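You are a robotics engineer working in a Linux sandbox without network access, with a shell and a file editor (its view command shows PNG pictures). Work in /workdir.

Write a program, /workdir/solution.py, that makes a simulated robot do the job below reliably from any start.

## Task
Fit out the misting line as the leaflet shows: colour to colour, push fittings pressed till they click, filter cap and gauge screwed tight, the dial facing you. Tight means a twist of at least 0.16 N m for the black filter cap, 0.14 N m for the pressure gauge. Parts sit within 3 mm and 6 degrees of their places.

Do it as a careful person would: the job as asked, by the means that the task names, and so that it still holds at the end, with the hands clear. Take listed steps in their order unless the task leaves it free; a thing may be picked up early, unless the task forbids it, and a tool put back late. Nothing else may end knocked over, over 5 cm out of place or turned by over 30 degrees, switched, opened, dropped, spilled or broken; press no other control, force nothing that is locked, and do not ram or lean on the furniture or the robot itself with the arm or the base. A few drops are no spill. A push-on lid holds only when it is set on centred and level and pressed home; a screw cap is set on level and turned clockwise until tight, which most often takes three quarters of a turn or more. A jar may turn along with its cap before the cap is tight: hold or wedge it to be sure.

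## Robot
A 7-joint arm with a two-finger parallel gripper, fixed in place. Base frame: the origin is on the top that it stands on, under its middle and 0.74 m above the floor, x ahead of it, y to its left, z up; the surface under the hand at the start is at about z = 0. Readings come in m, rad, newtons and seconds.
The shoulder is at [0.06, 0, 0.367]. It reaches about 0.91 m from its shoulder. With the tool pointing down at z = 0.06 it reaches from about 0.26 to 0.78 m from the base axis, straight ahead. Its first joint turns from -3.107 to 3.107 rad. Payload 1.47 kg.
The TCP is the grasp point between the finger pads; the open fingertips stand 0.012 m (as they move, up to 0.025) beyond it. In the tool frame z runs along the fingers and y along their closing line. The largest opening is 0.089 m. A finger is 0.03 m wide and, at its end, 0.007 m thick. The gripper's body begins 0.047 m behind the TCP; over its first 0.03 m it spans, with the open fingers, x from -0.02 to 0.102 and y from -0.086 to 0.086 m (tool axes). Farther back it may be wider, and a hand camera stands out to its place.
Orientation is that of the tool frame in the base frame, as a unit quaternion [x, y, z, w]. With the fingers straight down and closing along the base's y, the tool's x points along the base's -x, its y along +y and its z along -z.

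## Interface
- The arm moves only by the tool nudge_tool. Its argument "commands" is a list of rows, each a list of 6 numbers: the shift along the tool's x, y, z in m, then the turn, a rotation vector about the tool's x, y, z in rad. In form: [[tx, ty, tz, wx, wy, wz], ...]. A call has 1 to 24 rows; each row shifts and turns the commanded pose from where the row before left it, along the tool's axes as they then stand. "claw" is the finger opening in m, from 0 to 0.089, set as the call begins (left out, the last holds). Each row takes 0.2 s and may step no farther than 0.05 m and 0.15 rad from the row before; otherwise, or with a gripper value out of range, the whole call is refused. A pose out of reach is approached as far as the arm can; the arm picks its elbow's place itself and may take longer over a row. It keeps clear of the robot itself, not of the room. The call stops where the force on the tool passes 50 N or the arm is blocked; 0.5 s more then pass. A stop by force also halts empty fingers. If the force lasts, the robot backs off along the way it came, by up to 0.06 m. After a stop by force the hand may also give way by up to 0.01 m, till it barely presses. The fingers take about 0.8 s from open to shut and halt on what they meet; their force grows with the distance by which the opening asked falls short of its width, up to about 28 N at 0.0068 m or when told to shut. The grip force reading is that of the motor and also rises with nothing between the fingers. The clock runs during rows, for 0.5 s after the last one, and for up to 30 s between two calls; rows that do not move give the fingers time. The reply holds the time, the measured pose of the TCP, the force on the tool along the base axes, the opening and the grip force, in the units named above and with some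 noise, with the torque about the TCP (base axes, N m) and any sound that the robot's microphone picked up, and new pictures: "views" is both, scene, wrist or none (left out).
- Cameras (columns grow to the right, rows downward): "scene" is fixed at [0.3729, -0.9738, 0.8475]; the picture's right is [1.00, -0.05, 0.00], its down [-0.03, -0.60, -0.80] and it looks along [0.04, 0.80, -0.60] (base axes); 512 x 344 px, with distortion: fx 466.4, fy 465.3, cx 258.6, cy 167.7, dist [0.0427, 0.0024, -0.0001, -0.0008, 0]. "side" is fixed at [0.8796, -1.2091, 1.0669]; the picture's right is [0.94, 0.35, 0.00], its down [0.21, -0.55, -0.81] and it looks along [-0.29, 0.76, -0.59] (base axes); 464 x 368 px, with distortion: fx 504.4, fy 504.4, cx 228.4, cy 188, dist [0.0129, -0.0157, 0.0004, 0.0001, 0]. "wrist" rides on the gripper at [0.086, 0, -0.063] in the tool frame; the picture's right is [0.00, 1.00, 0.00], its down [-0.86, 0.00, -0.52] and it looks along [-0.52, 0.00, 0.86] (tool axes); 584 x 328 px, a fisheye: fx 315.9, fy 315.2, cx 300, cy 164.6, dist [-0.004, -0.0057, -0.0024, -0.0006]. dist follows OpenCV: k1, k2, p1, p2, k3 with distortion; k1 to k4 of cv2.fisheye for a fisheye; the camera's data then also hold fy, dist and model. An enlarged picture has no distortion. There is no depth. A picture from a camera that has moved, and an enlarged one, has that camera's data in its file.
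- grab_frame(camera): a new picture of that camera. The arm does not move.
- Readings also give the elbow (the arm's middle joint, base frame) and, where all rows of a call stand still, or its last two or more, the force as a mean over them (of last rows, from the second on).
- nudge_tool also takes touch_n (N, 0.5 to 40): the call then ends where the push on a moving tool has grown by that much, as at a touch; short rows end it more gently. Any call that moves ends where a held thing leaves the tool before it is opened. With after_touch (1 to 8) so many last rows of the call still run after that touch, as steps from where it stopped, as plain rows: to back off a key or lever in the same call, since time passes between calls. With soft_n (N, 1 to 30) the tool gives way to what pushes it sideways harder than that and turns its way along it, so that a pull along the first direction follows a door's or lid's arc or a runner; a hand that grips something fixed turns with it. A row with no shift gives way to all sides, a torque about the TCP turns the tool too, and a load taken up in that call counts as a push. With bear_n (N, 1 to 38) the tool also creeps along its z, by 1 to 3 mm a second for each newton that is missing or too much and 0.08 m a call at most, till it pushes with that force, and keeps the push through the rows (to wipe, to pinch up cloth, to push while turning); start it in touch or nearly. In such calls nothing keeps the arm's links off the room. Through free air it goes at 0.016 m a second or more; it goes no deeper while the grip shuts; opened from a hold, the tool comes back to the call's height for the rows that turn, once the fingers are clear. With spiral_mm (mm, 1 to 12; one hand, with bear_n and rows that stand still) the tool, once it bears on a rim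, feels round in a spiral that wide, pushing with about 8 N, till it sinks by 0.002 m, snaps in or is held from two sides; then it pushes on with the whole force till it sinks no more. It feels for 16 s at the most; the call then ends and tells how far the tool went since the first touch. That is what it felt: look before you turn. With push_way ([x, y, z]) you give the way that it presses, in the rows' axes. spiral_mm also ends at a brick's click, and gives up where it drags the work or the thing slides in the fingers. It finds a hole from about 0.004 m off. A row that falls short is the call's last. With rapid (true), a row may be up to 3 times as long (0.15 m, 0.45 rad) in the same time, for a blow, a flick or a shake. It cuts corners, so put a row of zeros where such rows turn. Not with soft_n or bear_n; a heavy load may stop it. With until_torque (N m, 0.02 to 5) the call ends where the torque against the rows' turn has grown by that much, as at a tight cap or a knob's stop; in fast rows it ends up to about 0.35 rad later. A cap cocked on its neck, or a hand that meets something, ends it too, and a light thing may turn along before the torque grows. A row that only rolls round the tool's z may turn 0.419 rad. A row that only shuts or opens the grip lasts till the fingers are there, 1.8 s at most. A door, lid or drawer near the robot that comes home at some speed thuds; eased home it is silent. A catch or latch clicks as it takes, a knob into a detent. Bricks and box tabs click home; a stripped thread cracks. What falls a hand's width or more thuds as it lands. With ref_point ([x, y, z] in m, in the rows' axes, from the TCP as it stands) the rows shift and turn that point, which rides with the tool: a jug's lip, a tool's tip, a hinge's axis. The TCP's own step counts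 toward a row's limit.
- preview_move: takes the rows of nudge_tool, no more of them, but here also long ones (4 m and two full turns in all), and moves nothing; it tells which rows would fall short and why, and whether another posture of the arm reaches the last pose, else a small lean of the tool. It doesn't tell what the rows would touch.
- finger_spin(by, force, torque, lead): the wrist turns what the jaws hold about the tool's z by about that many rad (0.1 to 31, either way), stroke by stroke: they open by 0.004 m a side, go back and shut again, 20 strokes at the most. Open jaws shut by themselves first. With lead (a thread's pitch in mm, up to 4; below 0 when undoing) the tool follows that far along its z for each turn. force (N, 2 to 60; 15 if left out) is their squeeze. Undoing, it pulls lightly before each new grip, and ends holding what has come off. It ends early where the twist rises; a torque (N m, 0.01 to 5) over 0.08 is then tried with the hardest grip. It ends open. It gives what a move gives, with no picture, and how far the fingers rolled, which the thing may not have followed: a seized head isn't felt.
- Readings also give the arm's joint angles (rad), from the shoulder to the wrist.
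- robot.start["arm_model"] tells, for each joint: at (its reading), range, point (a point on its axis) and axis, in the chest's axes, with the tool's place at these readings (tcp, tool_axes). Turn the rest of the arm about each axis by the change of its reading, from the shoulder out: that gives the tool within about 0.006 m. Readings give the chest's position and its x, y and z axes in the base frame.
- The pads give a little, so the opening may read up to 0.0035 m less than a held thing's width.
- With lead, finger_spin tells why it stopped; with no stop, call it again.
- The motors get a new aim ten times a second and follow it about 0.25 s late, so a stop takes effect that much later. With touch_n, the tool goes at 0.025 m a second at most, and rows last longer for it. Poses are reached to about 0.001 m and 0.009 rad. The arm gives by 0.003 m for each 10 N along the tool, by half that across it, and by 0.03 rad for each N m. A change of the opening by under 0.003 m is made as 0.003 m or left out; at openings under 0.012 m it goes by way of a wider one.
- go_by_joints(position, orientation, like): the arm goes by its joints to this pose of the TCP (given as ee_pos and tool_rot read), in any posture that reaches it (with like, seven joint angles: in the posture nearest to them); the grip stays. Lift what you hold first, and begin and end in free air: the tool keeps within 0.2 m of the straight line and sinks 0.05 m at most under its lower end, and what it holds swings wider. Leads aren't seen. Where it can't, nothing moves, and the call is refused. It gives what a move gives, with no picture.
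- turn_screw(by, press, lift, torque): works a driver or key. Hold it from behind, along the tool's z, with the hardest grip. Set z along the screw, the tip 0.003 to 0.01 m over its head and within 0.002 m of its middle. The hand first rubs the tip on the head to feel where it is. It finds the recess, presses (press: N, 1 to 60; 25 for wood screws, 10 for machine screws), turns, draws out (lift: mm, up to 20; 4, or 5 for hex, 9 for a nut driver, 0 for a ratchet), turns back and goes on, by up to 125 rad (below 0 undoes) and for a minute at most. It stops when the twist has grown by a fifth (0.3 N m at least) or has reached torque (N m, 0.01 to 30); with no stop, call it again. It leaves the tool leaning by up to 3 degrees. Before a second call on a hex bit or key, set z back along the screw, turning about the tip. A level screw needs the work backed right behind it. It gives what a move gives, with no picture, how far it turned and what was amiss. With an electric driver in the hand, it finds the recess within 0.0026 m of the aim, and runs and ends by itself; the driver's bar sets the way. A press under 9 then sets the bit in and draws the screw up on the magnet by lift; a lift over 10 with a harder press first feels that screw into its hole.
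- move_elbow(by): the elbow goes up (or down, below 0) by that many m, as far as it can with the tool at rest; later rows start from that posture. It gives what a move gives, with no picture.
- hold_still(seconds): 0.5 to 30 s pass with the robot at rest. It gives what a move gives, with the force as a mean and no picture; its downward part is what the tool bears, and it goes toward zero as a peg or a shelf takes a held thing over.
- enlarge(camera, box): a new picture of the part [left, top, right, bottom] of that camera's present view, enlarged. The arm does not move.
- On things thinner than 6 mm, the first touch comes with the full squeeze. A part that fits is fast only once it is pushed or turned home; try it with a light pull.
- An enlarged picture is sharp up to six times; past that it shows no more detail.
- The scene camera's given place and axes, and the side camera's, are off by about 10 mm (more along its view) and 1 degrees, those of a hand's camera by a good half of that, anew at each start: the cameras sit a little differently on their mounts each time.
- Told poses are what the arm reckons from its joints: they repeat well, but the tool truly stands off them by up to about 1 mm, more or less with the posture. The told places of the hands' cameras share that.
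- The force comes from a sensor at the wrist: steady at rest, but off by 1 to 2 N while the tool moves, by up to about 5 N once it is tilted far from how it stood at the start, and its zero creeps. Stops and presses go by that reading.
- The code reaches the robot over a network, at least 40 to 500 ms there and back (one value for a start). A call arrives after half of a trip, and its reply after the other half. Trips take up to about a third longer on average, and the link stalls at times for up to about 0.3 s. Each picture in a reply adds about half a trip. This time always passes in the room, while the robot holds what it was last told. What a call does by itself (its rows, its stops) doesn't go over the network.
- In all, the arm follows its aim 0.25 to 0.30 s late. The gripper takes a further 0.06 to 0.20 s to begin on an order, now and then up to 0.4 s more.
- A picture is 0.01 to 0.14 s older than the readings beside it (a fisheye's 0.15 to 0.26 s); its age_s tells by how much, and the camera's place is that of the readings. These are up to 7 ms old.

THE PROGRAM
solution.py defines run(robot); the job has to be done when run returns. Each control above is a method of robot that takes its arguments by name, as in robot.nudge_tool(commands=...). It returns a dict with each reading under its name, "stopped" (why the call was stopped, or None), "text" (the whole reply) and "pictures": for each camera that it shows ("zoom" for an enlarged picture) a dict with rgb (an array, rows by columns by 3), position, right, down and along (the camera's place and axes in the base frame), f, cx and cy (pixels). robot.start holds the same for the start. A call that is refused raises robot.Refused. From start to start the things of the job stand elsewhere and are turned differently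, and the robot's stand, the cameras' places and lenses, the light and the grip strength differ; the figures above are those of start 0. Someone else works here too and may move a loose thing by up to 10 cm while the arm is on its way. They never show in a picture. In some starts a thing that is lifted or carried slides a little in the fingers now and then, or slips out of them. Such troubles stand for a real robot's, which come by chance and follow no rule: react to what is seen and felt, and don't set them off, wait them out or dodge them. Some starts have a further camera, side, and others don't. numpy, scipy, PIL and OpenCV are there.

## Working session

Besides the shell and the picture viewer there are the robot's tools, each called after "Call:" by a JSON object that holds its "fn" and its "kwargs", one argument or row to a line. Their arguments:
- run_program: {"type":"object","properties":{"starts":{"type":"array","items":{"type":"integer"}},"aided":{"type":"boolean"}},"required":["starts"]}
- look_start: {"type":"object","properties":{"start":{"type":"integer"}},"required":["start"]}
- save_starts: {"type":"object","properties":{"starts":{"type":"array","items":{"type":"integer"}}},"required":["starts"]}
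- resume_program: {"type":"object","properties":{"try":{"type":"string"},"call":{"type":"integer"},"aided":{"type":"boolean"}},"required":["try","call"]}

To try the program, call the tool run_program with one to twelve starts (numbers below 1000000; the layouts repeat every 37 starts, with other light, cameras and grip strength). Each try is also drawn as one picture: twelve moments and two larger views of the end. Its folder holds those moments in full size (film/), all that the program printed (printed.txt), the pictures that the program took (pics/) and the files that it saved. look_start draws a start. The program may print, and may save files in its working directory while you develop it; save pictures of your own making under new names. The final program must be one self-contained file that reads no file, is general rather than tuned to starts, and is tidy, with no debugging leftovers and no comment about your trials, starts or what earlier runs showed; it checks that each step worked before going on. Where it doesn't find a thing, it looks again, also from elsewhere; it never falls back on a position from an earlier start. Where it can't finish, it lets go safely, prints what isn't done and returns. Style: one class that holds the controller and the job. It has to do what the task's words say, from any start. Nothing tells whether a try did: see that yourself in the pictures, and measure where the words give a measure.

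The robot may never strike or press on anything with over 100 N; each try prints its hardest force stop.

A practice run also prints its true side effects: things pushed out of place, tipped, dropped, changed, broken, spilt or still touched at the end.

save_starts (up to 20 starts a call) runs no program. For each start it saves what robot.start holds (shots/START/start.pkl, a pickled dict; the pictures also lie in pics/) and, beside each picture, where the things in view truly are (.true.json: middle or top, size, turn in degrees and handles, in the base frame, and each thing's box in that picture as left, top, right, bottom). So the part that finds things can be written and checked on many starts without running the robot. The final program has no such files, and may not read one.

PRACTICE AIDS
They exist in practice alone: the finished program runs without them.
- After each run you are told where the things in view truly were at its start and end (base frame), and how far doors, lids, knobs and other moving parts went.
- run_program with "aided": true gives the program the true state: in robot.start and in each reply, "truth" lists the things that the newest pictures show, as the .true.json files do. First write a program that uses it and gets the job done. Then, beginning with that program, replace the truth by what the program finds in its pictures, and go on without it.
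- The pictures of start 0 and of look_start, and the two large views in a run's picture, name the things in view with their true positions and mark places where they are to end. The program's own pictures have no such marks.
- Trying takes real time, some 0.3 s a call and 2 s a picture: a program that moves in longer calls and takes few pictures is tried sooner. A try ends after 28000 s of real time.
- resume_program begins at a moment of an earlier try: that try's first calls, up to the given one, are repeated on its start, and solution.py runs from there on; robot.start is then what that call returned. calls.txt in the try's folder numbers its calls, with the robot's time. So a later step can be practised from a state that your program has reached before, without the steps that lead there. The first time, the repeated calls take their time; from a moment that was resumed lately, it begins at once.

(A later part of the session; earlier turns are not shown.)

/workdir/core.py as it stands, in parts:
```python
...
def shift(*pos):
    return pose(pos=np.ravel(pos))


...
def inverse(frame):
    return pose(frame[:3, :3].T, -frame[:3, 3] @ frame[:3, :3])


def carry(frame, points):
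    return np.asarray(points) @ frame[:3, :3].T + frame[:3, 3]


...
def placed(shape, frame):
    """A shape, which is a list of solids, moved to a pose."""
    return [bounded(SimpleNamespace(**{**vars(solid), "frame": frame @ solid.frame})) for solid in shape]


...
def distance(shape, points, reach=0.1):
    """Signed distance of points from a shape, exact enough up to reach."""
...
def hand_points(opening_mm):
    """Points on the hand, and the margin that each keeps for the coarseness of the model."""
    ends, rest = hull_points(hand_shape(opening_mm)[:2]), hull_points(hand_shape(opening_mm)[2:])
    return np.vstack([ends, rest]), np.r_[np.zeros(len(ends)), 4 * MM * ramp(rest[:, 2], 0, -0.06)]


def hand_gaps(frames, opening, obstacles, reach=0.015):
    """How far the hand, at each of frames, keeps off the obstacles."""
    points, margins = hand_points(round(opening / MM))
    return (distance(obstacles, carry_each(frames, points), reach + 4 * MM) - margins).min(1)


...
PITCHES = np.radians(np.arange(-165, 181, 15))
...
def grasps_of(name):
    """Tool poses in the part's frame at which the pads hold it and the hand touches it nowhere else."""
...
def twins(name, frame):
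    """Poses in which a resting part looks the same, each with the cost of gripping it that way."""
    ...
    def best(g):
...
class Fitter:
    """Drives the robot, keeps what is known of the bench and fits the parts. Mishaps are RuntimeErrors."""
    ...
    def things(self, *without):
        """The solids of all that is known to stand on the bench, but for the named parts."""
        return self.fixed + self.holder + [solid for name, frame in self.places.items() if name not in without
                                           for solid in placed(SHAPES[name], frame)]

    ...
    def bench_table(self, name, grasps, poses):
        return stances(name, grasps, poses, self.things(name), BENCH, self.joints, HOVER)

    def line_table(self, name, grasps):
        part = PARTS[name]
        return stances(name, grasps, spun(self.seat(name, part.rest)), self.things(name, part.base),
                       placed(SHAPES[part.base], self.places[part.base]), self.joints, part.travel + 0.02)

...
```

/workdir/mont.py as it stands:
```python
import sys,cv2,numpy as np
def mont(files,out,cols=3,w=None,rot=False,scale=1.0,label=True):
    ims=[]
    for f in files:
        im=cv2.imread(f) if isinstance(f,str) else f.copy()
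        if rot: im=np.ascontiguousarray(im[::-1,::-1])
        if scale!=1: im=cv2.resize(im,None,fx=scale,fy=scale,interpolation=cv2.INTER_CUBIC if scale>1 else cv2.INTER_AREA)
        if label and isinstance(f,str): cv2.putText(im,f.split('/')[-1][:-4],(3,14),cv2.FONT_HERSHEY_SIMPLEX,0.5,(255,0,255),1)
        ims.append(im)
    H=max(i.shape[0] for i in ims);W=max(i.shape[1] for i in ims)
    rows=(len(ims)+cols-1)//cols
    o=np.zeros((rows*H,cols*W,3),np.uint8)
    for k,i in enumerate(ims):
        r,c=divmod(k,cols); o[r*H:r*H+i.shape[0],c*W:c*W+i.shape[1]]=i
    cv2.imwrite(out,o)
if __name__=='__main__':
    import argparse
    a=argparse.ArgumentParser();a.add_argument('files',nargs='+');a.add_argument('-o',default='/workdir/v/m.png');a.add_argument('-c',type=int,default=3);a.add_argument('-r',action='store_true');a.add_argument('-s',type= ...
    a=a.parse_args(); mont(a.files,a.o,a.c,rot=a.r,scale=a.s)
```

```bash
cd /workdir && python3 lv.py 24 3 '> push' 11 0 'CHECKPOINT bung'; python3 lv.py 24 0 '> push' 11 0 'CHECKPOINT bung'; python3 lv.py 25 5 '> push' 9 0 'CHECKPOINT bung';  python3 lv.py 25 6 '> push' 9 0 'CHECKPOINT bung'; echo; python3 lv.py 25 6 '> push' 9 0 'CHECKPOINT blue nozzle'; python3 lv.py 25 6 '> push' 9 0 'CHECKPOINT blue valve'; python3 lv.py 25 5 '> push' 9 0 'CHECKPOINT yellow valve'; python3 lv.py 25 2 '> push' 9 0 'CHECKPOINT green valve'
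```

```text
> push 7 0.01
#488 n {[still]} [ 283.3 -339.3 103.2] F [-0.67,0.01,-0.9] op22.
#489 n {t2,[0,0,17.2]} [ 283.6 -339.5  98.8] F [-1.1,-0.3,-1.8] op21.7 STOP
#490 n {[0,0,1]} [ 284. -339.6  99.2] F [-2.98,-0.03,1.84] op21.7
#491 n {[0.1,0.2,1]} [ 284. -339.6  99.1] F [-2.8,1.86,4.38] op21.7
#492 n {[-0.1,0.3,1]} [ 283.9 -339.6  99.1] F [-2.34,1.51,5.88] op21.7
#493 n {[0,0.2,1]} [ 283.9 -339.6  99.1] F [-2.91,2.45,8.52] op21.7
#494 n {[-0.1,0.5,-2.6]} [ 283.7 -339.4  99. ] F [-0.74,-0.45,1.53] op21.7
#495 n {bear_n: 9,spiral_mm: 2,[still]} [ 283.2 -339.7  93.3] F [0.36,-0.85,7.03] op21.7 {the tool went since the first touch: [0.00,-0.00,-0.00]}
#496 n {claw: 0.03,[still]} [ 283.1 -339.6  93.2] F [-0.31,-0.62,-0.68] op36.5
#497 n {t8,[0,0.1,-40]} [ 282.4 -338.3 130. ] F [-0.5,0.0,-0.8] op36.5
> push 7 0.01
#539 n {[still]} [ 512.5 -110.7 104.8] F [0.2,-0.3,0.03] op22.1
#540 n {t2,[0,-0.1,17.4]} [ 512.2 -110.9 100.3] F [0.8,-0.2,-0.7] op22.1 STOP
#541 n {[0.1,0,1]} [ 512.3 -110.9 100.3] F [0.35,-0.21,0.03] op22.1
#542 n {[0,0,1]} [ 512.3 -111.  100.3] F [-0.72,0.0,2.43] op22.1
#543 n {[-0.1,0,1]} [ 512.5 -111.  100. ] F [-1.09,-0.09,3.9] op22.1
#544 n {[-0.1,0,1]} [ 512.8 -111.  99.6] F [-2.15,0.31,6.02] op22.1
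#545 n {[-0.2,0,1]} [ 512.7 -111.  99.3] F [-1.92,0.47,7.47] op22.1
#546 n {[-0.3,0,-2.1]} [ 512.7 -111.  99.3] F [-0.14,0.0,3.66] op22.1
#547 n {bear_n: 9,spiral_mm: 2,[still]} [ 512. -110.7  95.3] F [-1.27,0.13,7.66] op22.1 {the tool went since the first touch: [-0.00,0.00,-0.00]}
#548 n {claw: 0.03,[still]} [ 512. -110.7  95.3] F [0.11,-0.5,0.02] op36.4
> push 7 0.01
#555 n {[still]} [ 232.6 -339.1 108. ] F [-0.12,0.11,-0.61] op21.6
#556 n {t2,[-0.1,0,16.2]} [ 232.6 -339.1 103.7] F [0.1,-0.3,-0.7] op21.6 STOP
#557 n {[0,0,1]} [ 232.6 -339.2 103.7] F [-0.52,0.78,2.18] op21.6
#558 n {[0,-0.1,1]} [ 232.6 -339.1 103.5] F [0.03,0.76,3.26] op21.6
#559 n {[0,-0.1,1]} [ 232.6 -339.1 103.5] F [0.14,0.67,3.35] op21.6
#560 n {[0,-0.1,1]} [ 232.6 -339.2 102.6] F [0.05,1.16,4.81] op21.6
#561 n {[0,-0.1,1]} [ 232.9 -338.8 101. ] F [-1.01,0.88,5.28] op21.6
#562 n {[-0.1,-0.1,1]} [ 232.8 -338.8 100.6] F [-0.3,1.47,5.81] op21.6
> push 7 0.01
#481 n {[still]} [ 515.3 -107.4 106.4] F [0.4,0.08,-0.68] op21.5
#482 n {t2,[-4.1,-0.1,15.6]} [ 515.5 -107.6 102.8] F [0.7,0.1,-0.9] op21.5 STOP
#483 n {[-0.3,0,1]} [ 515.6 -107.6 102.8] F [-0.61,0.42,1.97] op21.5
#484 n {[-0.2,0.1,1]} [ 515.6 -107.4 102. ] F [-1.19,0.46,3.15] op21.5
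#485 n {[-0.2,0.1,1]} [ 515.6 -107.4 101.9] F [-1.72,0.56,4.19] op21.5
#486 n {[-0.1,0.2,1]} [ 515.3 -107.4 100.9] F [-0.99,1.07,4.2] op21.5
#487 n {[-0.2,0.2,1]} [ 515. -107.6 100. ] F [-1.6,0.59,4.74] op21.5
#488 n {[-0.2,0.2,1]} [ 515. -107.5  99.6] F [-1.67,-0.75,5.97] op21.5

> push 7 0.01
#928 n {[still]} [384.5 -10.4 170.9] F [-0.34,-0.27,0.46] op17.5
#929 n {t2,[13.6,0,0]} [384.8 -10.4 168. ] F [-0.2,-0.2,1.1] op17.5 STOP
#930 n {[1,0,0]} [384.8 -10.3 167.6] F [-0.13,-0.25,2.74] op17.5
#931 n {[1,0,0]} [384.9 -10.5 167.4] F [-0.28,-0.27,3.49] op17.5
#932 n {[1,0,0]} [385. -10.5 166.6] F [-0.38,-0.27,5.47] op17.5
#933 n {[1,0,0]} [384.8 -10.3 166.2] F [-0.2,-0.38,8.49] op17.5
#934 n {[-2.2,0,0]} [384.9 -10.2 166.7] F [0.1,-0.13,3.04] op17.5
#935 n {bear_n: 9,spiral_mm: 2,[still]} [384.6 -10.3 164.3] F [1.06,-0.48,7.88] op17.5 {the tool went since the first touch: [-0.00,0.00,-0.00]}
> push 7 0.01
#719 n {[still]} [408.5 11.7 166.3] F [-0.17,0.26,-0.24] op26.
#720 n {t2,[8,0,13.9]} [408.4 11.8 161.8] F [-0.1,0.1,-0.3] op26. STOP
#721 n {[0.5,0,0.9]} [408.4 11.7 160.6] F [-0.03,0.49,-0.19] op26.
#722 n {[0.5,0,0.9]} [408.5 11.8 159.9] F [0.0,0.31,-0.25] op26.
#723 n {[0.5,0,0.9]} [408.4 11.7 158.6] F [0.07,0.31,-0.28] op26.
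#724 n {t2,[4.2,0,7.2]} [408.4 11.8 154.2] F [0.1,0.1,-0.1] op26. STOP
#725 n {[0.5,0,0.9]} [408.6 11.8 154.1] F [-0.52,0.1,2.55] op26.
#726 n {[0.5,0,0.9]} [408.8 12. 154.1] F [-1.55,0.12,5.71] op26.
> push 7 0.01
#848 n {[still]} [ 251.9 -233.6 176.4] F [-0.14,0.25,-0.71] op26.
#849 n {t2,[13.6,0,7.9]} [ 251.4 -234.1 172.4] F [-0.5,0.1,-0.4] op26. STOP
#850 n {[0.8,0,0.5]} [ 251.2 -234.1 171.1] F [-0.61,-0.09,-0.27] op26.
#851 n {[0.8,0,0.5]} [ 251.1 -234.1 170. ] F [-0.41,0.22,-0.78] op26.
#852 n {[0.9,0,0.5]} [ 251.2 -234.2 169.1] F [-0.22,0.1,-0.86] op26.
#853 n {t2,[7.3,0,4.2]} [ 251.1 -234.3 164.6] F [-0.3,0.2,0.1] op26. STOP
#854 n {[0.9,0,0.5]} [ 251.2 -234.4 164.5] F [-0.56,0.43,2.61] op26.
#855 n {[0.8,0,0.5]} [ 251.4 -234.3 164.4] F [-1.93,-0.28,5.85] op26.
> push 7 0.01
#1058 n {[still]} [ 241.5 -305.2 189.6] F [2.29,-2.88,2.21] op25.9
#1059 n {t2,[15.2,-0.1,4.2]} [ 241.5 -305.1 185.4] F [2.6,-3.1,2.0] op25.9 STOP
#1060 n {[1,0,0.2]} [ 241.7 -305.5 184.2] F [2.3,-2.96,2.1] op25.9
#1061 n {[1,0,0.3]} [ 241.6 -305.3 183.3] F [2.28,-2.93,2.08] op25.9
#1062 n {[1,0,0.3]} [ 241.5 -305.  182.4] F [2.32,-2.99,2.07] op25.9
#1063 n {t2,[8.3,0,2.3]} [ 241.8 -305.4 178.2] F [2.2,-2.4,2.8] op25.9 STOP
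#1064 n {[1,0,0.3]} [ 241.9 -305.5 178.1] F [2.14,-2.53,5.26] op25.9
#1065 n {[1,0,0.3]} [ 241.8 -305.5 178. ] F [2.63,-2.85,8.09] op25.9
```

```bash
cd /workdir && python3 lv.py 25 3 '> push' 14 0 'CHECKPOINT gauge'; T=1 python3 lv.py 25 3 '> face_dial' 36; T=1 python3 lv.py 25 3 '> press gauge' -22
```

```text
> push 7 0.01
#276 n {[still]} [ 268.4 -127.6 111.9] F [-1.12,-2.14,-1.16] op44.1
#277 n {t2,[16.1,0.1,4.3]} [ 268.7 -127.2 107.6] F [-1.0,-2.2,-1.2] op44.1 STOP
#278 n {[1,0,0.3]} [ 268.8 -127.2 106.5] F [-1.07,-2.17,-1.1] op44.1
#279 n {[1,0,0.3]} [ 268.8 -127.3 105.7] F [-1.02,-2.11,-1.2] op44.1
#280 n {[1,0,0.3]} [ 268.8 -127.3 105.7] F [-1.08,-2.12,-1.23] op44.1
#281 n {t2,[10.1,0.1,2.7]} [ 269.4 -127.3 102.3] F [-0.8,-2.6,0.0] op44.1 STOP
#282 n {[1,-0.1,0.2]} [ 269.3 -127.3 102.2] F [0.42,-1.79,3.0] op44.1
#283 n {[0.9,-0.1,0.4]} [ 269.4 -127.3 102.2] F [-1.55,-2.61,7.0] op44.1
#284 n {[-2.2,0,-0.7]} [ 269.4 -127.3 102.2] F [-0.95,-2.49,-0.17] op44.1
#285 n {claw: 0.05,[still]} [ 269.4 -127.3 102.2] F [-1.14,-2.3,-0.46] op57.8
#286 n {t8,[-38.7,-0.2,-10.2]} [ 269. -127.2 142.7] F [-1.3,-2.3,-0.6] op57.8
> fasten gauge
> screw_in gauge
> face_dial
#295 n {t8,[0,0,-5]} [ 283.7 -115.3 121.1] F [-0.6,0.5,-0.4] [-0.09,-0.11,-0.01] op17.9 STOP
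#296 n {until_torque: 0.2,[0,0,0,0,0,-300]} [ 283.8 -115.2 121.1] F [-0.82,0.46,-0.28] [-0.07,-0.12,0.0] op17.9
#297 n {t8,[0,0,-5]} [ 283.5 -114.9 126. ] F [-0.7,0.5,-1.1] [-0.09,-0.12,0.0] op17.9
#298 n {[0,0,0,0,0,-2000]} [ 283.4 -114.7 126. ] F [-1.35,2.78,-0.75] [0.04,-0.08,-0.01] op17.9
> push 4 0.01
#299 n {[still]} [ 283.4 -114.7 126. ] F [-1.27,2.82,-0.77] [0.05,-0.09,-0.01] op17.9
#300 n {t2,[-0.1,0,12]} [ 283.4 -114.5 123.1] F [-1.3,1.7,-1.3] [0.01,-0.07,-0.01] op17.9 STOP
#301 n {[-0.1,0,1]} [ 283.6 -114.6 122.7] F [-2.18,2.99,-0.9] [0.01,-0.08,-0.01] op17.9
#302 n {[0,-0.1,1]} [ 283.4 -114.7 121.5] F [-1.53,4.09,-0.69] [0.04,-0.09,0.0] op17.9
#303 n {[0.1,0,1]} [ 283.5 -114.6 121.4] F [-3.55,3.83,3.13] [0.01,-0.01,-0.01] op17.9
#304 n {[0.1,-0.2,1]} [ 283.4 -114.6 121.4] F [-2.23,4.93,5.17] [0.0,-0.05,0.0] op17.9
#305 n {[0.3,-0.2,-1.7]} [ 283.4 -114.5 121.4] F [-1.26,1.66,-0.6] [-0.04,-0.08,0.0] op17.9
#306 n {t8,[0,0,-5]} [ 283. -114.4 126.1] F [-0.4,1.0,-1.3] [-0.09,-0.11,-0.01] op17.9
#307 n {[0,0,0,0,0,-57]} [ 283. -114.4 125.8] F [-0.75,0.71,-1.22] [-0.08,-0.12,0.01] op17.9
> push 4 0.01
#308 n {[still]} [ 283. -114.4 125.8] F [-0.75,0.58,-1.24] [-0.09,-0.13,0.0] op17.9
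#309 n {t2,[0,0,12]} [ 283.2 -114.4 121.2] F [-0.5,0.6,-0.4] [-0.09,-0.13,0.0] op17.9 STOP
#310 n {[0,0,1]} [ 283.3 -114.4 121.2] F [-1.62,1.08,2.88] [-0.08,-0.09,0.0] op17.9
#311 n {[0.1,-0.1,-1.2]} [ 283.2 -114.4 121.2] F [-0.73,0.47,-0.24] [-0.07,-0.12,0.01] op17.9
#312 n {until_torque: 0.1,[0,0,0.4,0,0,2000]} [ 283.4 -114.8 120.9] F [1.04,-2.06,-4.93] [-0.1,-0.06,0.03] op17.9
#313 n {until_torque: 0.1,[0,0,0.4,0,0,2000]} [ 282.6 -115.  120.5] F [-1.99,-2.26,-3.81] [-0.1,-0.09,0.03] op17.9
#314 n {until_torque: 0.1,[0,0,0.2,0,0,1057]} [ 282.5 -114.6 120.4] F [0.18,0.41,-4.24] [-0.07,-0.09,-0.01] op17.9
> regrip gauge -2.9
#315 n {claw: 0.06,[still]} [ 283.1 -114.9 121.4] F [-0.47,0.49,-1.05] [-0.07,-0.1,0.0] op64.2
#316 n {[0,0,0,0,0,-4712]} [ 283.5 -115.  121.2] F [-0.6,0.5,-0.3] [-0.09,-0.11,0.0] op64.2
> grip gauge
#317 n {t6,[-0.2,0,0.7]} [ 283.4 -115.  121.2] F [-0.5,0.5,-0.4] [-0.08,-0.08,0.01] op64.2
#318 n {t6,[-0.1,0,0.7]} [ 283.3 -115.  120.3] F [-0.8,0.4,-0.5] [-0.06,-0.13,0.0] op64.2
#319 n {claw: 0.0,[still]} [ 283. -114.9 120.4] F [-0.82,0.4,-0.07] [-0.07,-0.11,0.0] op43.7
#320 n {until_torque: 0.1,[0,0,0.4,0,0,2000]} [ 282.9 -114.5 120. ] F [-0.36,0.7,-0.35] [-0.05,-0.06,0.0] op43.7
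#321 n {until_torque: 0.1,[0,0,0.4,0,0,2000]} [ 283.3 -114.9 119.6] F [1.96,3.49,-0.47] [-0.05,-0.11,0.03] op43.7
#322 n {until_torque: 0.1,[0,0,0.2,0,0,736]} [ 283.3 -115.1 119.5] F [0.37,-0.27,-0.4] [-0.1,-0.09,-0.02] op43.7
> regrip gauge -2.9
#323 n {claw: 0.06,[still]} [ 283.3 -114.8 120.3] F [-0.46,0.37,-1.25] [-0.05,-0.11,0.0] op63.5
#324 n {[0,0,0,0,0,-4712]} [ 282.7 -114.9 119.8] F [-0.6,0.4,-0.7] [-0.07,-0.1,0.0] op63.5
#336 n {claw: 0.0,[still]} [ 283.1 -114.9 117.9] F [-1.52,1.64,0.39] [-0.07,-0.15,-0.02] op43.7
#337 n {until_torque: 0.1,[0,0,0.4,0,0,2000]} [ 282.9 -114.9 117.7] F [-1.61,3.15,-0.49] [-0.09,-0.17,0.03] op43.7
#338 n {until_torque: 0.1,[0,0,0.4,0,0,2000]} [ 283.1 -115.  117.4] F [-1.56,3.73,-0.39] [-0.11,-0.12,0.02] op43.7
#339 n {until_torque: 0.1,[0,0,0.2,0,0,717]} [ 283.1 -115.  117.3] F [-1.4,2.0,-0.4] [-0.11,-0.11,-0.14] op43.7 STOP the torque grew by the amount aske
#340 n {[0,0,0,0,0,40]} [ 283.1 -115.  117.3] F [-1.44,0.36,-0.33] [-0.03,-0.13,0.16] op43.7
#341 n {[0,0,0,0,0,40]} [ 283.1 -115.  117.3] F [-1.06,0.48,-0.27] [-0.1,-0.12,0.17] op43.7
#342 n {[0,0,0,0,0,40]} [ 283.1 -115.  117.3] F [-1.02,0.27,-0.3] [-0.05,-0.11,0.18] op43.7
#343 n {[0,0,0,0,0,40]} [ 283.1 -115.  117.3] F [-1.11,0.24,-0.27] [-0.06,-0.13,0.2] op43.7
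#344 n {[0,0,0,0,0,15]} [ 283.1 -115.  117.3] F [-1.15,0.16,-0.31] [-0.07,-0.15,0.23] op43.7
#345 n {[0,0,0,0,0,15]} [ 283.1 -115.  117.3] F [-1.13,0.04,-0.25] [-0.05,-0.15,0.24] op43.7
#346 n {[0,0,0,0,0,15]} [ 283.1 -115.  117.3] F [-1.09,0.0,-0.23] [-0.04,-0.12,0.23] op43.7
#347 n {[0,0,0,0,0,15]} [ 283.1 -115.  117.3] F [-0.9,0.06,-0.16] [-0.04,-0.08,0.25] op43.7
#348 n {[0,0,0,0,0,15]} [ 283.1 -115.  117.3] F [-0.99,0.11,-0.16] [-0.04,-0.12,0.23] op43.7
#349 n {[0,0,0,0,0,15]} [ 283.1 -115.  117.3] F [-0.94,0.08,-0.22] [-0.04,-0.1,0.25] op43.7
#350 n {[0,0,0,0,0,15]} [ 283.1 -115.  117.3] F [-1.0,0.22,-0.33] [-0.04,-0.13,0.23] op43.7
#351 n {[0,0,0,0,0,15]} [ 283.1 -115.  117.3] F [-0.93,0.17,-0.33] [-0.04,-0.11,0.23] op43.7
#352 n {[0,0,0,0,0,15]} [ 283.1 -115.  117.2] F [-0.91,0.21,-0.3] [-0.05,-0.12,0.24] op43.7
#353 n {[0,0,0,0,0,15]} [ 283.1 -115.  117.2] F [-1.02,0.2,-0.3] [-0.06,-0.14,0.25] op43.7
#354 n {[0,0,0,0,0,15]} [ 283.1 -115.  117.2] F [-1.43,-0.42,-0.21] [-0.04,-0.11,0.67] op43.7
#355 n {claw: 0.06,[still]} [ 283.1 -115.  117.2] F [-0.81,0.2,-0.4] [-0.06,-0.11,-0.01] op63.5
#356 n {[0,-0.1,-40]} [ 282.9 -114.4 157.7] F [-0.7,0.2,-0.5] [-0.04,-0.12,-0.01] op63.5
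> press gauge 6
```

```bash
cd /workdir && for s in 2 0 1 4 5 6; do echo "== $s"; python3 lv.py 25 $s '> face_dial' 60 | grep -v -e '\[still\]' -e '^> push' | awk '/until_torque: 0.1/{print; exit} {print}' | grep -e 't8' -e '0,0,0,0,' -e until -e regrip -e 't2'| cut -c1-110; done
```

```text
== 2
#314 n {t8,[0,0,-5]} [ 233.1 -115.  121.5] F [-0.1,0.0,-0.3] op18. STOP
#315 n {until_torque: 0.2,[0,0,0,0,0,-300]} [ 233.2 -115.2 121.5] F [0.4,0.04,-0.04] op18.
#316 n {t8,[0,0,-5]} [ 233.4 -115.  126.5] F [0.4,0.1,-0.7] op18.
#317 n {[0,0,0,0,0,-752]} [ 233.2 -114.7 127. ] F [0.32,-0.16,-0.92] op18.
#319 n {t2,[0,-0.1,12]} [ 233.2 -114.6 121.7] F [0.4,0.0,0.1] op18. STOP
#322 n {until_torque: 0.1,[0,0,0.4,0,0,2000]} [ 233.2 -115.  121.3] F [2.02,-0.13,-5.39] op18.
== 0
#339 n {t8,[0,0,-5]} [352.3 48. 121.1] F [0.1,-0.2,0.0] op43.7 STOP
#340 n {until_torque: 0.2,[0,0,0,0,0,-300]} [352.4 48. 121.1] F [0.14,-0.44,0.47] op43.7
#341 n {t8,[0,0,-5]} [351.7 48.3 126.1] F [0.2,-0.3,-0.6] op43.7
#342 n {[0,0,0,0,0,-484]} [351.7 48.3 126.3] F [-0.12,-0.03,-0.44] op43.7
#344 n {t2,[0,0,12]} [352.1 48.3 121.2] F [-0.1,-0.4,0.3] op43.7 STOP
#348 n {until_torque: 0.1,[0,0,0.4,0,0,2000]} [352.1 48. 120.8] F [-0.14,-0.26,0.37] op43.7
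== 1
#361 n {t8,[0,0,-5]} [281.5 118.3 121.6] F [0.7,-0.2,0.0] op18. STOP
#362 n {until_torque: 0.2,[0,0,0,0,0,-300]} [281.8 118.3 121.6] F [0.75,-0.29,-0.07] op18.
#363 n {t8,[0,0,-5]} [281.7 118.1 126.2] F [0.6,-0.2,-0.7] op18.
#364 n {[0,0,0,0,0,-492]} [281.6 118.1 126.4] F [0.65,-0.5,-0.69] op18.
#366 n {t2,[0,0.1,12]} [282.1 118.2 121.7] F [0.6,-0.4,0.2] op18. STOP
#370 n {until_torque: 0.1,[0,0,0.4,0,0,2000]} [281.5 118.4 121.3] F [0.53,-0.3,-0.33] op18.
== 4
#325 n {t8,[0,0,-5]} [352.9 -22.4 122.2] F [0.4,0.4,-0.1] op43.9 STOP
#326 n {until_torque: 0.2,[0,0,0,0,0,-300]} [352.8 -22.3 122.2] F [0.4,-0.05,-0.1] op43.9
#327 n {t8,[0,0,-5]} [352.8 -22.3 127.1] F [0.4,0.1,-0.9] op43.9
#328 n {[0,0,0,0,0,-492]} [352.8 -22.2 127.4] F [0.11,0.13,-0.77] op43.9
#330 n {t2,[0.1,0,12]} [352.7 -21.9 122.1] F [0.2,-0.1,-0.3] op43.9 STOP
#334 n {until_torque: 0.1,[0,0,0.4,0,0,2000]} [352.3 -22.8 121.9] F [0.06,-3.87,-0.28] op43.9
== 5
#371 n {t8,[0,0,-5]} [ 232.3 -113.4 127.8] F [-0.3,0.4,-1.1] op44.
#372 n {[0,0,0,0,0,777]} [ 233.3 -113.4 127.8] F [1.09,2.09,-0.93] op44.
#374 n {t2,[0,0,12]} [ 233.1 -113.4 126.5] F [-0.1,0.8,-1.3] op44. STOP
#380 n {until_torque: 0.1,[0,0,0.4,0,0,2000]} [ 233.5 -113.9 122.6] F [5.92,4.4,-2.02] op44.
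== 6
#324 n {t8,[0,0,-5]} [352.1 48.2 120.8] F [0.7,0.0,-0.8] op18. STOP
#325 n {until_torque: 0.2,[0,0,0,0,0,-300]} [352.2 48.2 120.7] F [0.88,-0.19,-0.42] op18.
#326 n {t8,[0,0,-5]} [351.9 48.1 125.5] F [0.2,0.0,-1.3] op18.
#327 n {[0,0,0,0,0,-1790]} [351.9 48.2 125.2] F [0.86,0.12,-1.23] op18.
#329 n {t2,[0,0,12]} [351.7 48.2 120.7] F [-0.2,-0.3,-0.3] op18. STOP
#333 n {until_torque: 0.1,[0,0,0.4,0,0,2000]} [352.  48.1 120.3] F [3.96,1.15,-4.84] op18.
```

```bash
cd /workdir && cat > t18.py <<'E'
import sys,pickle,time; import numpy as np
import core as C; from core import *
np.set_printoptions(precision=3,suppress=True,linewidth=160)
n,d=pickle.load(open(sys.argv[1],'rb')); name=sys.argv[2]
f=Fitter.__new__(Fitter); vars(f).update(d)
L=inverse(f.line)@f.places[name]; print('in line frame',L[:3,3]*1000,L[:3,2])
for o,fr in f.places.items():
    if o!=name and np.linalg.norm(fr[:2,3]-f.places[name][:2,3])<0.09: print('  near',o,(inverse(f.line)@fr)[:3,3]*1000)
gs=grasps_of(name); t=time.time()
src=f.bench_table(name,gs,twins(name,f.places[name])); tgt=f.line_table(name,gs)
fam={}
for g,gr in enumerate(gs):
    e=fam.setdefault(gr.family,[0,0,np.inf,np.inf]); e[0]+=1
    if np.isfinite(src.bounds[g].min()): e[1]+=1; e[2]=min(e[2],src.best(g)[0]+gr.cost)
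    e[3]=min(e[3],tgt.bounds[g].min())
for k in sorted(fam): 
    if fam[k][1]: print(k//24,np.degrees(PITCHES[k%24]).round(),np.round(fam[k],1))
print(time.time()-t)
E
python3 t18.py runs/025_start4/ck_blue_nozzle.pkl 'blue nozzle'; python3 lv.py 25 7 'CHECKPOINT gauge' 200 | grep -v -e ' J ' -e ' n {' | cut -c1-120 | head -60
```

```text
in line frame [ 73.945 -61.377   8.12 ] [-0.947  0.321  0.001]
  near yellow port [55. -0.  0.]
  near green port [110.  -0.   0.]
  near yellow riser [55. -0. 53.]
  near green riser [110.  -0.  53.]
  near yellow valve [ 55.  -0. 136.]
  near green valve [110.  -0. 156.]
0 -165.0 [84. 12. inf inf]
0 -150.0 [82.  4. inf inf]
0 -135.0 [82.  6. inf inf]
0 -120.0 [82.  8. inf inf]
0 -105.0 [82. 14. inf inf]
0 105.0 [82. 14. inf inf]
0 120.0 [82.  8. inf inf]
0 135.0 [82.  6. inf inf]
0 150.0 [82.  4. inf inf]
0 165.0 [84. 12. inf inf]
1 -165.0 [82.  14.   inf  2.3]
1 -150.0 [82.  12.   inf  2.3]
1 -135.0 [82.  20.   inf  2.3]
1 -120.0 [82.  16.   inf  2.3]
1 -105.0 [84.  16.   inf  2.3]
1 -90.0 [84.  18.   inf  2.3]
1 -75.0 [84.  20.   inf  2.3]
1 -60.0 [82.   6.   inf  2.3]
1 -45.0 [82.  10.   inf  2.3]
1 -30.0 [82.   6.   inf  2.3]
1 -15.0 [82.   6.   inf  2.3]
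1 0.0 [70.  12.   inf  2.3]
1 15.0 [82.  14.   inf  2.3]
1 30.0 [82.  12.   inf  2.3]
1 45.0 [82.  20.   inf  2.3]
1 60.0 [82.  16.   inf  2.3]
1 75.0 [84.  16.   inf  2.3]
1 90.0 [84.  18.   inf  2.3]
1 105.0 [84.  20.   inf  2.3]
1 120.0 [82.   6.   inf  2.3]
1 135.0 [82.  10.   inf  2.3]
1 150.0 [82.   6.   inf  2.3]
1 165.0 [82.   6.   inf  2.3]
1 180.0 [70.  12.   inf  2.3]
2.9870142936706543
CHECKPOINT gauge 245
> fit gauge
> fetch gauge
> examine gauge
> look_at 0.24 0.45
fit gauge m0.58 p0.54 s0.53 [205.6 126.6 20.4] [ 0.29 -0.94 -0.14]
fit gauge m0.57 p0.54 s0.52 [206.5 126.9 20. ] [ 0.28 -0.94 -0.14]
> look_at 0.24 0.45
fit gauge m0.51 p0.46 s0.46 [206.5 125.8 20.7] [ 0.28 -0.94 -0.13]
fit gauge m0.45 p0.50 s0.34 [269.9 70.8 12.5] [-0.98 0.16 -0.04 ]
> pick gauge
fit gauge m0.57 p0.54 s0.51 [207.4 126.3 19.3] [ 0.26 -0.95 -0.12]
fit gauge m0.86 p0.82 s0.87 [177.7 59.7  3. ] [0.88 0.42 0.20]
fit gauge m0.84 p0.83 s0.82 [177.8 60.3  2.3] [0.87 0.42 0.22]
! pick it is not where it was
! fetch it is not where it was
> fetch gauge
> examine gauge
> look_at 0.24 0.45
fit gauge m0.53 p0.55 s0.45 [177.8 61.3  1.9] [0.87 0.41 0.25]
fit gauge m0.47 p0.56 s0.34 [205. 128.5 12.5] [ 0.31 -0.94 -0.02]
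> look_at 0.24 0.45
> pick gauge
fit gauge m0.60 p0.51 s0.59 [178.2 60.9  2.3] [0.86 0.42 0.25]
fit gauge m0.45 p0.47 s0.35 [173.  93.1 11.4] [ 0.96 -0.24 0.04]
fit gauge m0.60 p0.50 s0.60 [178.2 60.6  2.2] [0.86 0.43 0.25]
fit gauge m0.49 p0.49 s0.41 [214. 128.6 20.2] [ 0.11 -0.98 -0.14]
! pick there is no room round the gauge
! fetch there is no room round the gauge
> fetch gauge
> examine gauge
> look_at 0.24 0.45
fit gauge m0.45 p0.53 s0.33 [178.9 57.9  3. ] [0.84 0.43 0.30]
fit gauge m0.47 p0.56 s0.34 [205.2 128.5 12.5] [ 0.31 -0.94 -0.02]
> look_at 0.24 0.45
> layovers gauge
! fetch no way to take hold of the gauge
> fetch gauge
> examine gauge
> look_at 0.24 0.45
fit gauge m0.45 p0.53 s0.33 [177.9 59.3  3.2] [0.86 0.40 0.29]
fit gauge m0.47 p0.56 s0.35 [205.4 128.3 12.2] [ 0.31 -0.95 -0.02]
> look_at 0.24 0.45
> layovers gauge
! fetch no way to take hold of the gauge
> fetch gauge
> examine gauge
> look_at 0.24 0.45
fit gauge m0.46 p0.53 s0.34 [178.4 58.4  2.8] [0.85 0.42 0.30]
fit gauge m0.56 p0.56 s0.49 [202.8 125.5 19.2] [ 0.35 -0.92 -0.12 ]
> look_at 0.24 0.45
fit gauge m0.51 p0.45 s0.47 [204.5 125.3 20. ] [ 0.32 -0.93 -0.12]
fit gauge m0.42 p0.47 s0.31 [269.  68.2 11.8] [-0.97 0.21 -0.02]
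> pick gauge
fit gauge m0.58 p0.55 s0.52 [203.9 125.3 18.6] [ 0.33 -0.93 -0.11]
fit gauge m0.70 p0.72 s0.62 [172.9 68.2  9.4] [0.96 0.24 0.06]
fit gauge m0.71 p0.72 s0.66 [172.9 69.6  7.9] [0.96 0.22 0.11 ]
fit gauge m0.69 p0.70 s0.62 [179.1 55.  6.1] [0.84 0.51 0.13 ]
! pick it is not where it was
! fetch it is not where it was
```

```bash
cd /workdir && ls runs/025_start7/fit_02[4-9]*gauge* | head -9 | xargs python3 mont.py -o v/a.png -c 3 -s 0.7
```

```text
(no output)
```

View /workdir/v/a.png

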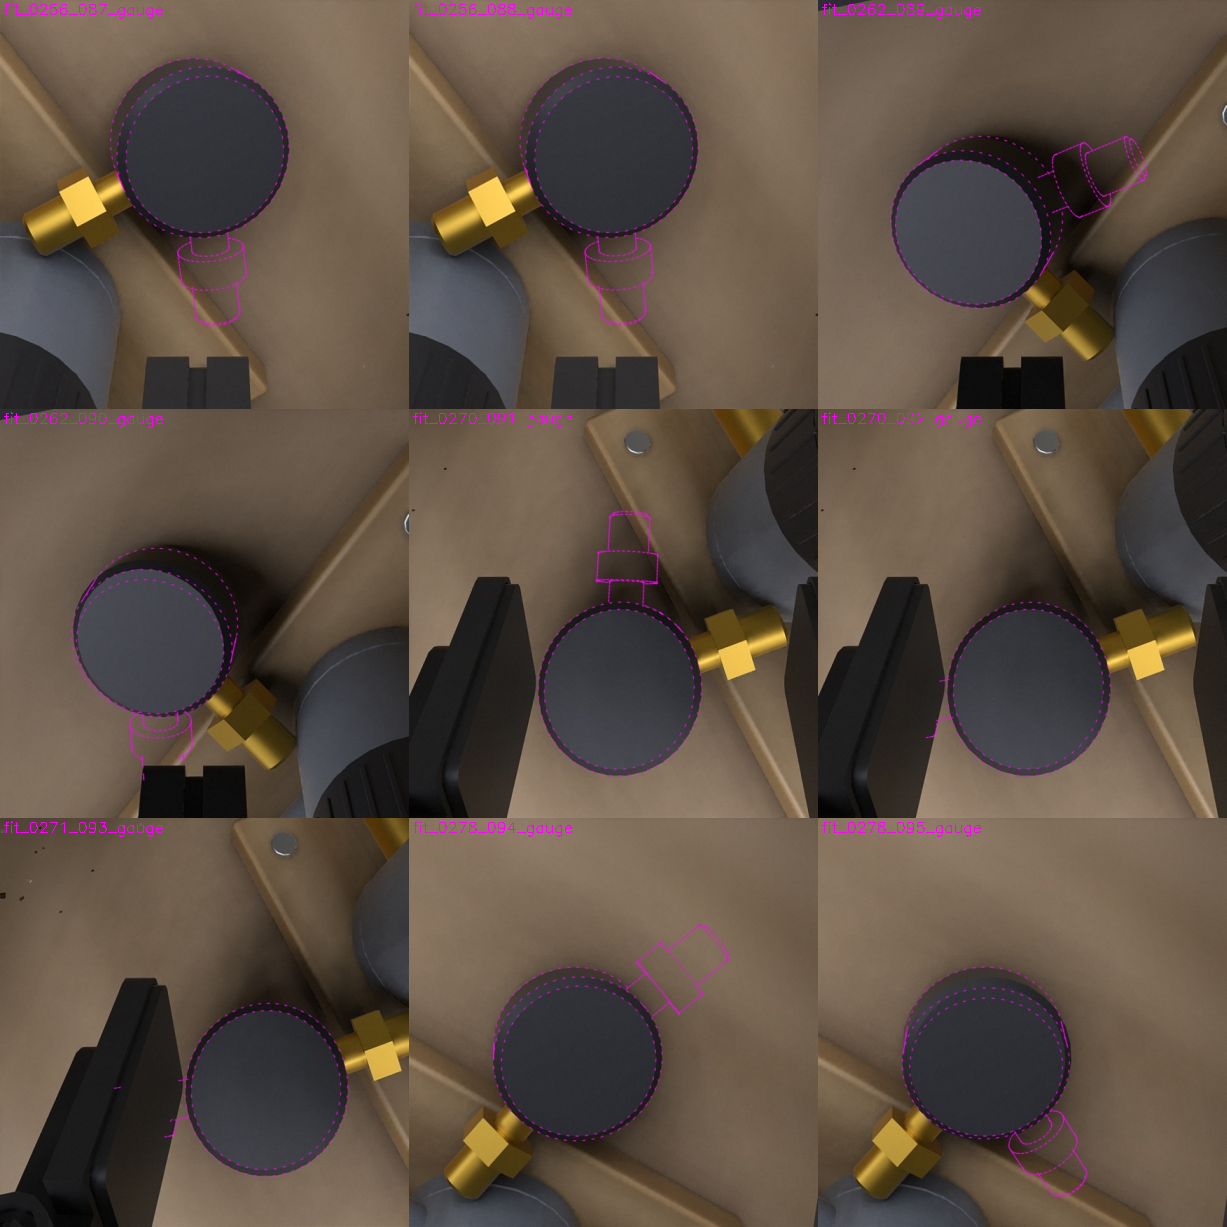

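```bash
cd /workdir && cat >> t18.py <<'E'
poses=twins(name,f.places[name]); obs=f.things(name)+STAND
rows=[]
for g,gr in enumerate(gs):
    for p in np.flatnonzero(np.isfinite(src.bounds[g])):
        fr=src.frames[g,p]; frames=np.array([shift(0,0,h)@fr for h in (0,0.008,0.02,0.035)])
        sup=min(hand_gaps(frames[:1],o,BENCH,2*MM)[0] for o in (gr.opening,gr.width))
        gap=hand_gaps(frames,gr.opening,obs); own=hand_gaps(frames[1:],gr.opening,placed(SHAPES[name],poses[p][0]),2*MM).min()
        pts,mar=hand_points(round(gr.opening/MM)); dd=distance(obs,carry(frames[gap.argmin()],pts),0.02)-mar
        rows.append((min(gap.min(),sup),gr.family//24,sup,gap,own,(inverse(f.line)@fr)[:3,2],(inverse(f.line)@fr)[:3,0],pts[dd.argmin()],carry(inverse(f.line)@frames[gap.argmin()],pts[dd.argmin()])))
rows.sort(key=lambda r:-r[0])
for r in rows[:14]: print(r[1],'sup %.1f'%(r[2]*1000),(r[3]*1000).round(1),'own %.1f'%(r[4]*1000),'z',r[5].round(1),'x',r[6].round(1),(r[7]*1000).round(),(r[8]*1000).round())
E
python3 t18.py runs/025_start4/ck_blue_nozzle.pkl 'blue nozzle' | tail -14
```

```text
1 sup 1.6 [ 0.6  4.8 13.9 15. ] own 2.0 z [ 0.2  0.7 -0.7] x [-0.2 -0.7 -0.7] [ 2. 21. 24.] [ 42. -42.  13.]
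1 sup 1.6 [ 0.6  4.8 13.9 15. ] own 2.0 z [ 0.2  0.7 -0.7] x [-0.2 -0.7 -0.7] [ 2. 21. 24.] [ 42. -42.  13.]
1 sup 1.6 [ 0.3  4.8 14.  15. ] own 2.0 z [ 0.2  0.7 -0.7] x [-0.2 -0.7 -0.7] [ 6. 30. 23.] [ 33. -42.  10.]
1 sup 1.6 [ 0.3  4.8 14.  15. ] own 2.0 z [ 0.2  0.7 -0.7] x [-0.2 -0.7 -0.7] [ 6. 30. 23.] [ 33. -42.  10.]
1 sup 0.2 [ 0.3  4.8 13.9 15. ] own 2.0 z [ 0.2  0.7 -0.7] x [-0.2 -0.7 -0.7] [ 6. 30. 23.] [ 33. -42.  11.]
1 sup 0.2 [ 0.7  4.8 13.8 15. ] own 2.0 z [ 0.2  0.7 -0.7] x [-0.2 -0.7 -0.7] [ 2. 21. 24.] [ 42. -42.  13.]
1 sup 0.2 [ 0.3  4.8 13.9 15. ] own 2.0 z [ 0.2  0.7 -0.7] x [-0.2 -0.7 -0.7] [ 6. 30. 23.] [ 33. -42.  11.]
1 sup 0.2 [ 0.7  4.8 13.8 15. ] own 2.0 z [ 0.2  0.7 -0.7] x [-0.2 -0.7 -0.7] [ 2. 21. 24.] [ 42. -42.  13.]
1 sup -0.5 [-0.3  5.  13.5 15. ] own 2.0 z [ 0.2  0.7 -0.7] x [-0.2 -0.7 -0.7] [ 2. 30. 23.] [ 33. -42.  11.]
1 sup -0.5 [ 0.3  4.9 13.4 15. ] own 2.0 z [ 0.2  0.7 -0.7] x [-0.2 -0.7 -0.7] [ 2. 26. 24.] [ 37. -42.  11.]
1 sup -0.5 [-0.3  5.  13.5 15. ] own 2.0 z [ 0.2  0.7 -0.7] x [-0.2 -0.7 -0.7] [ 2. 30. 23.] [ 33. -42.  11.]
1 sup -0.5 [ 0.3  4.9 13.4 15. ] own 2.0 z [ 0.2  0.7 -0.7] x [-0.2 -0.7 -0.7] [ 2. 26. 24.] [ 37. -42.  11.]
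1 sup 0.5 [-0.5  3.4 12.4 15. ] own 2.0 z [ 0.2  0.7 -0.7] x [-0.2 -0.7 -0.7] [ 2. 19. 24.] [ 44. -41.  12.]
1 sup 0.5 [-0.5  3.4 12.4 15. ] own 2.0 z [ 0.2  0.7 -0.7] x [-0.2 -0.7 -0.7] [ 2. 19. 24.] [ 44. -41.  12.]
```

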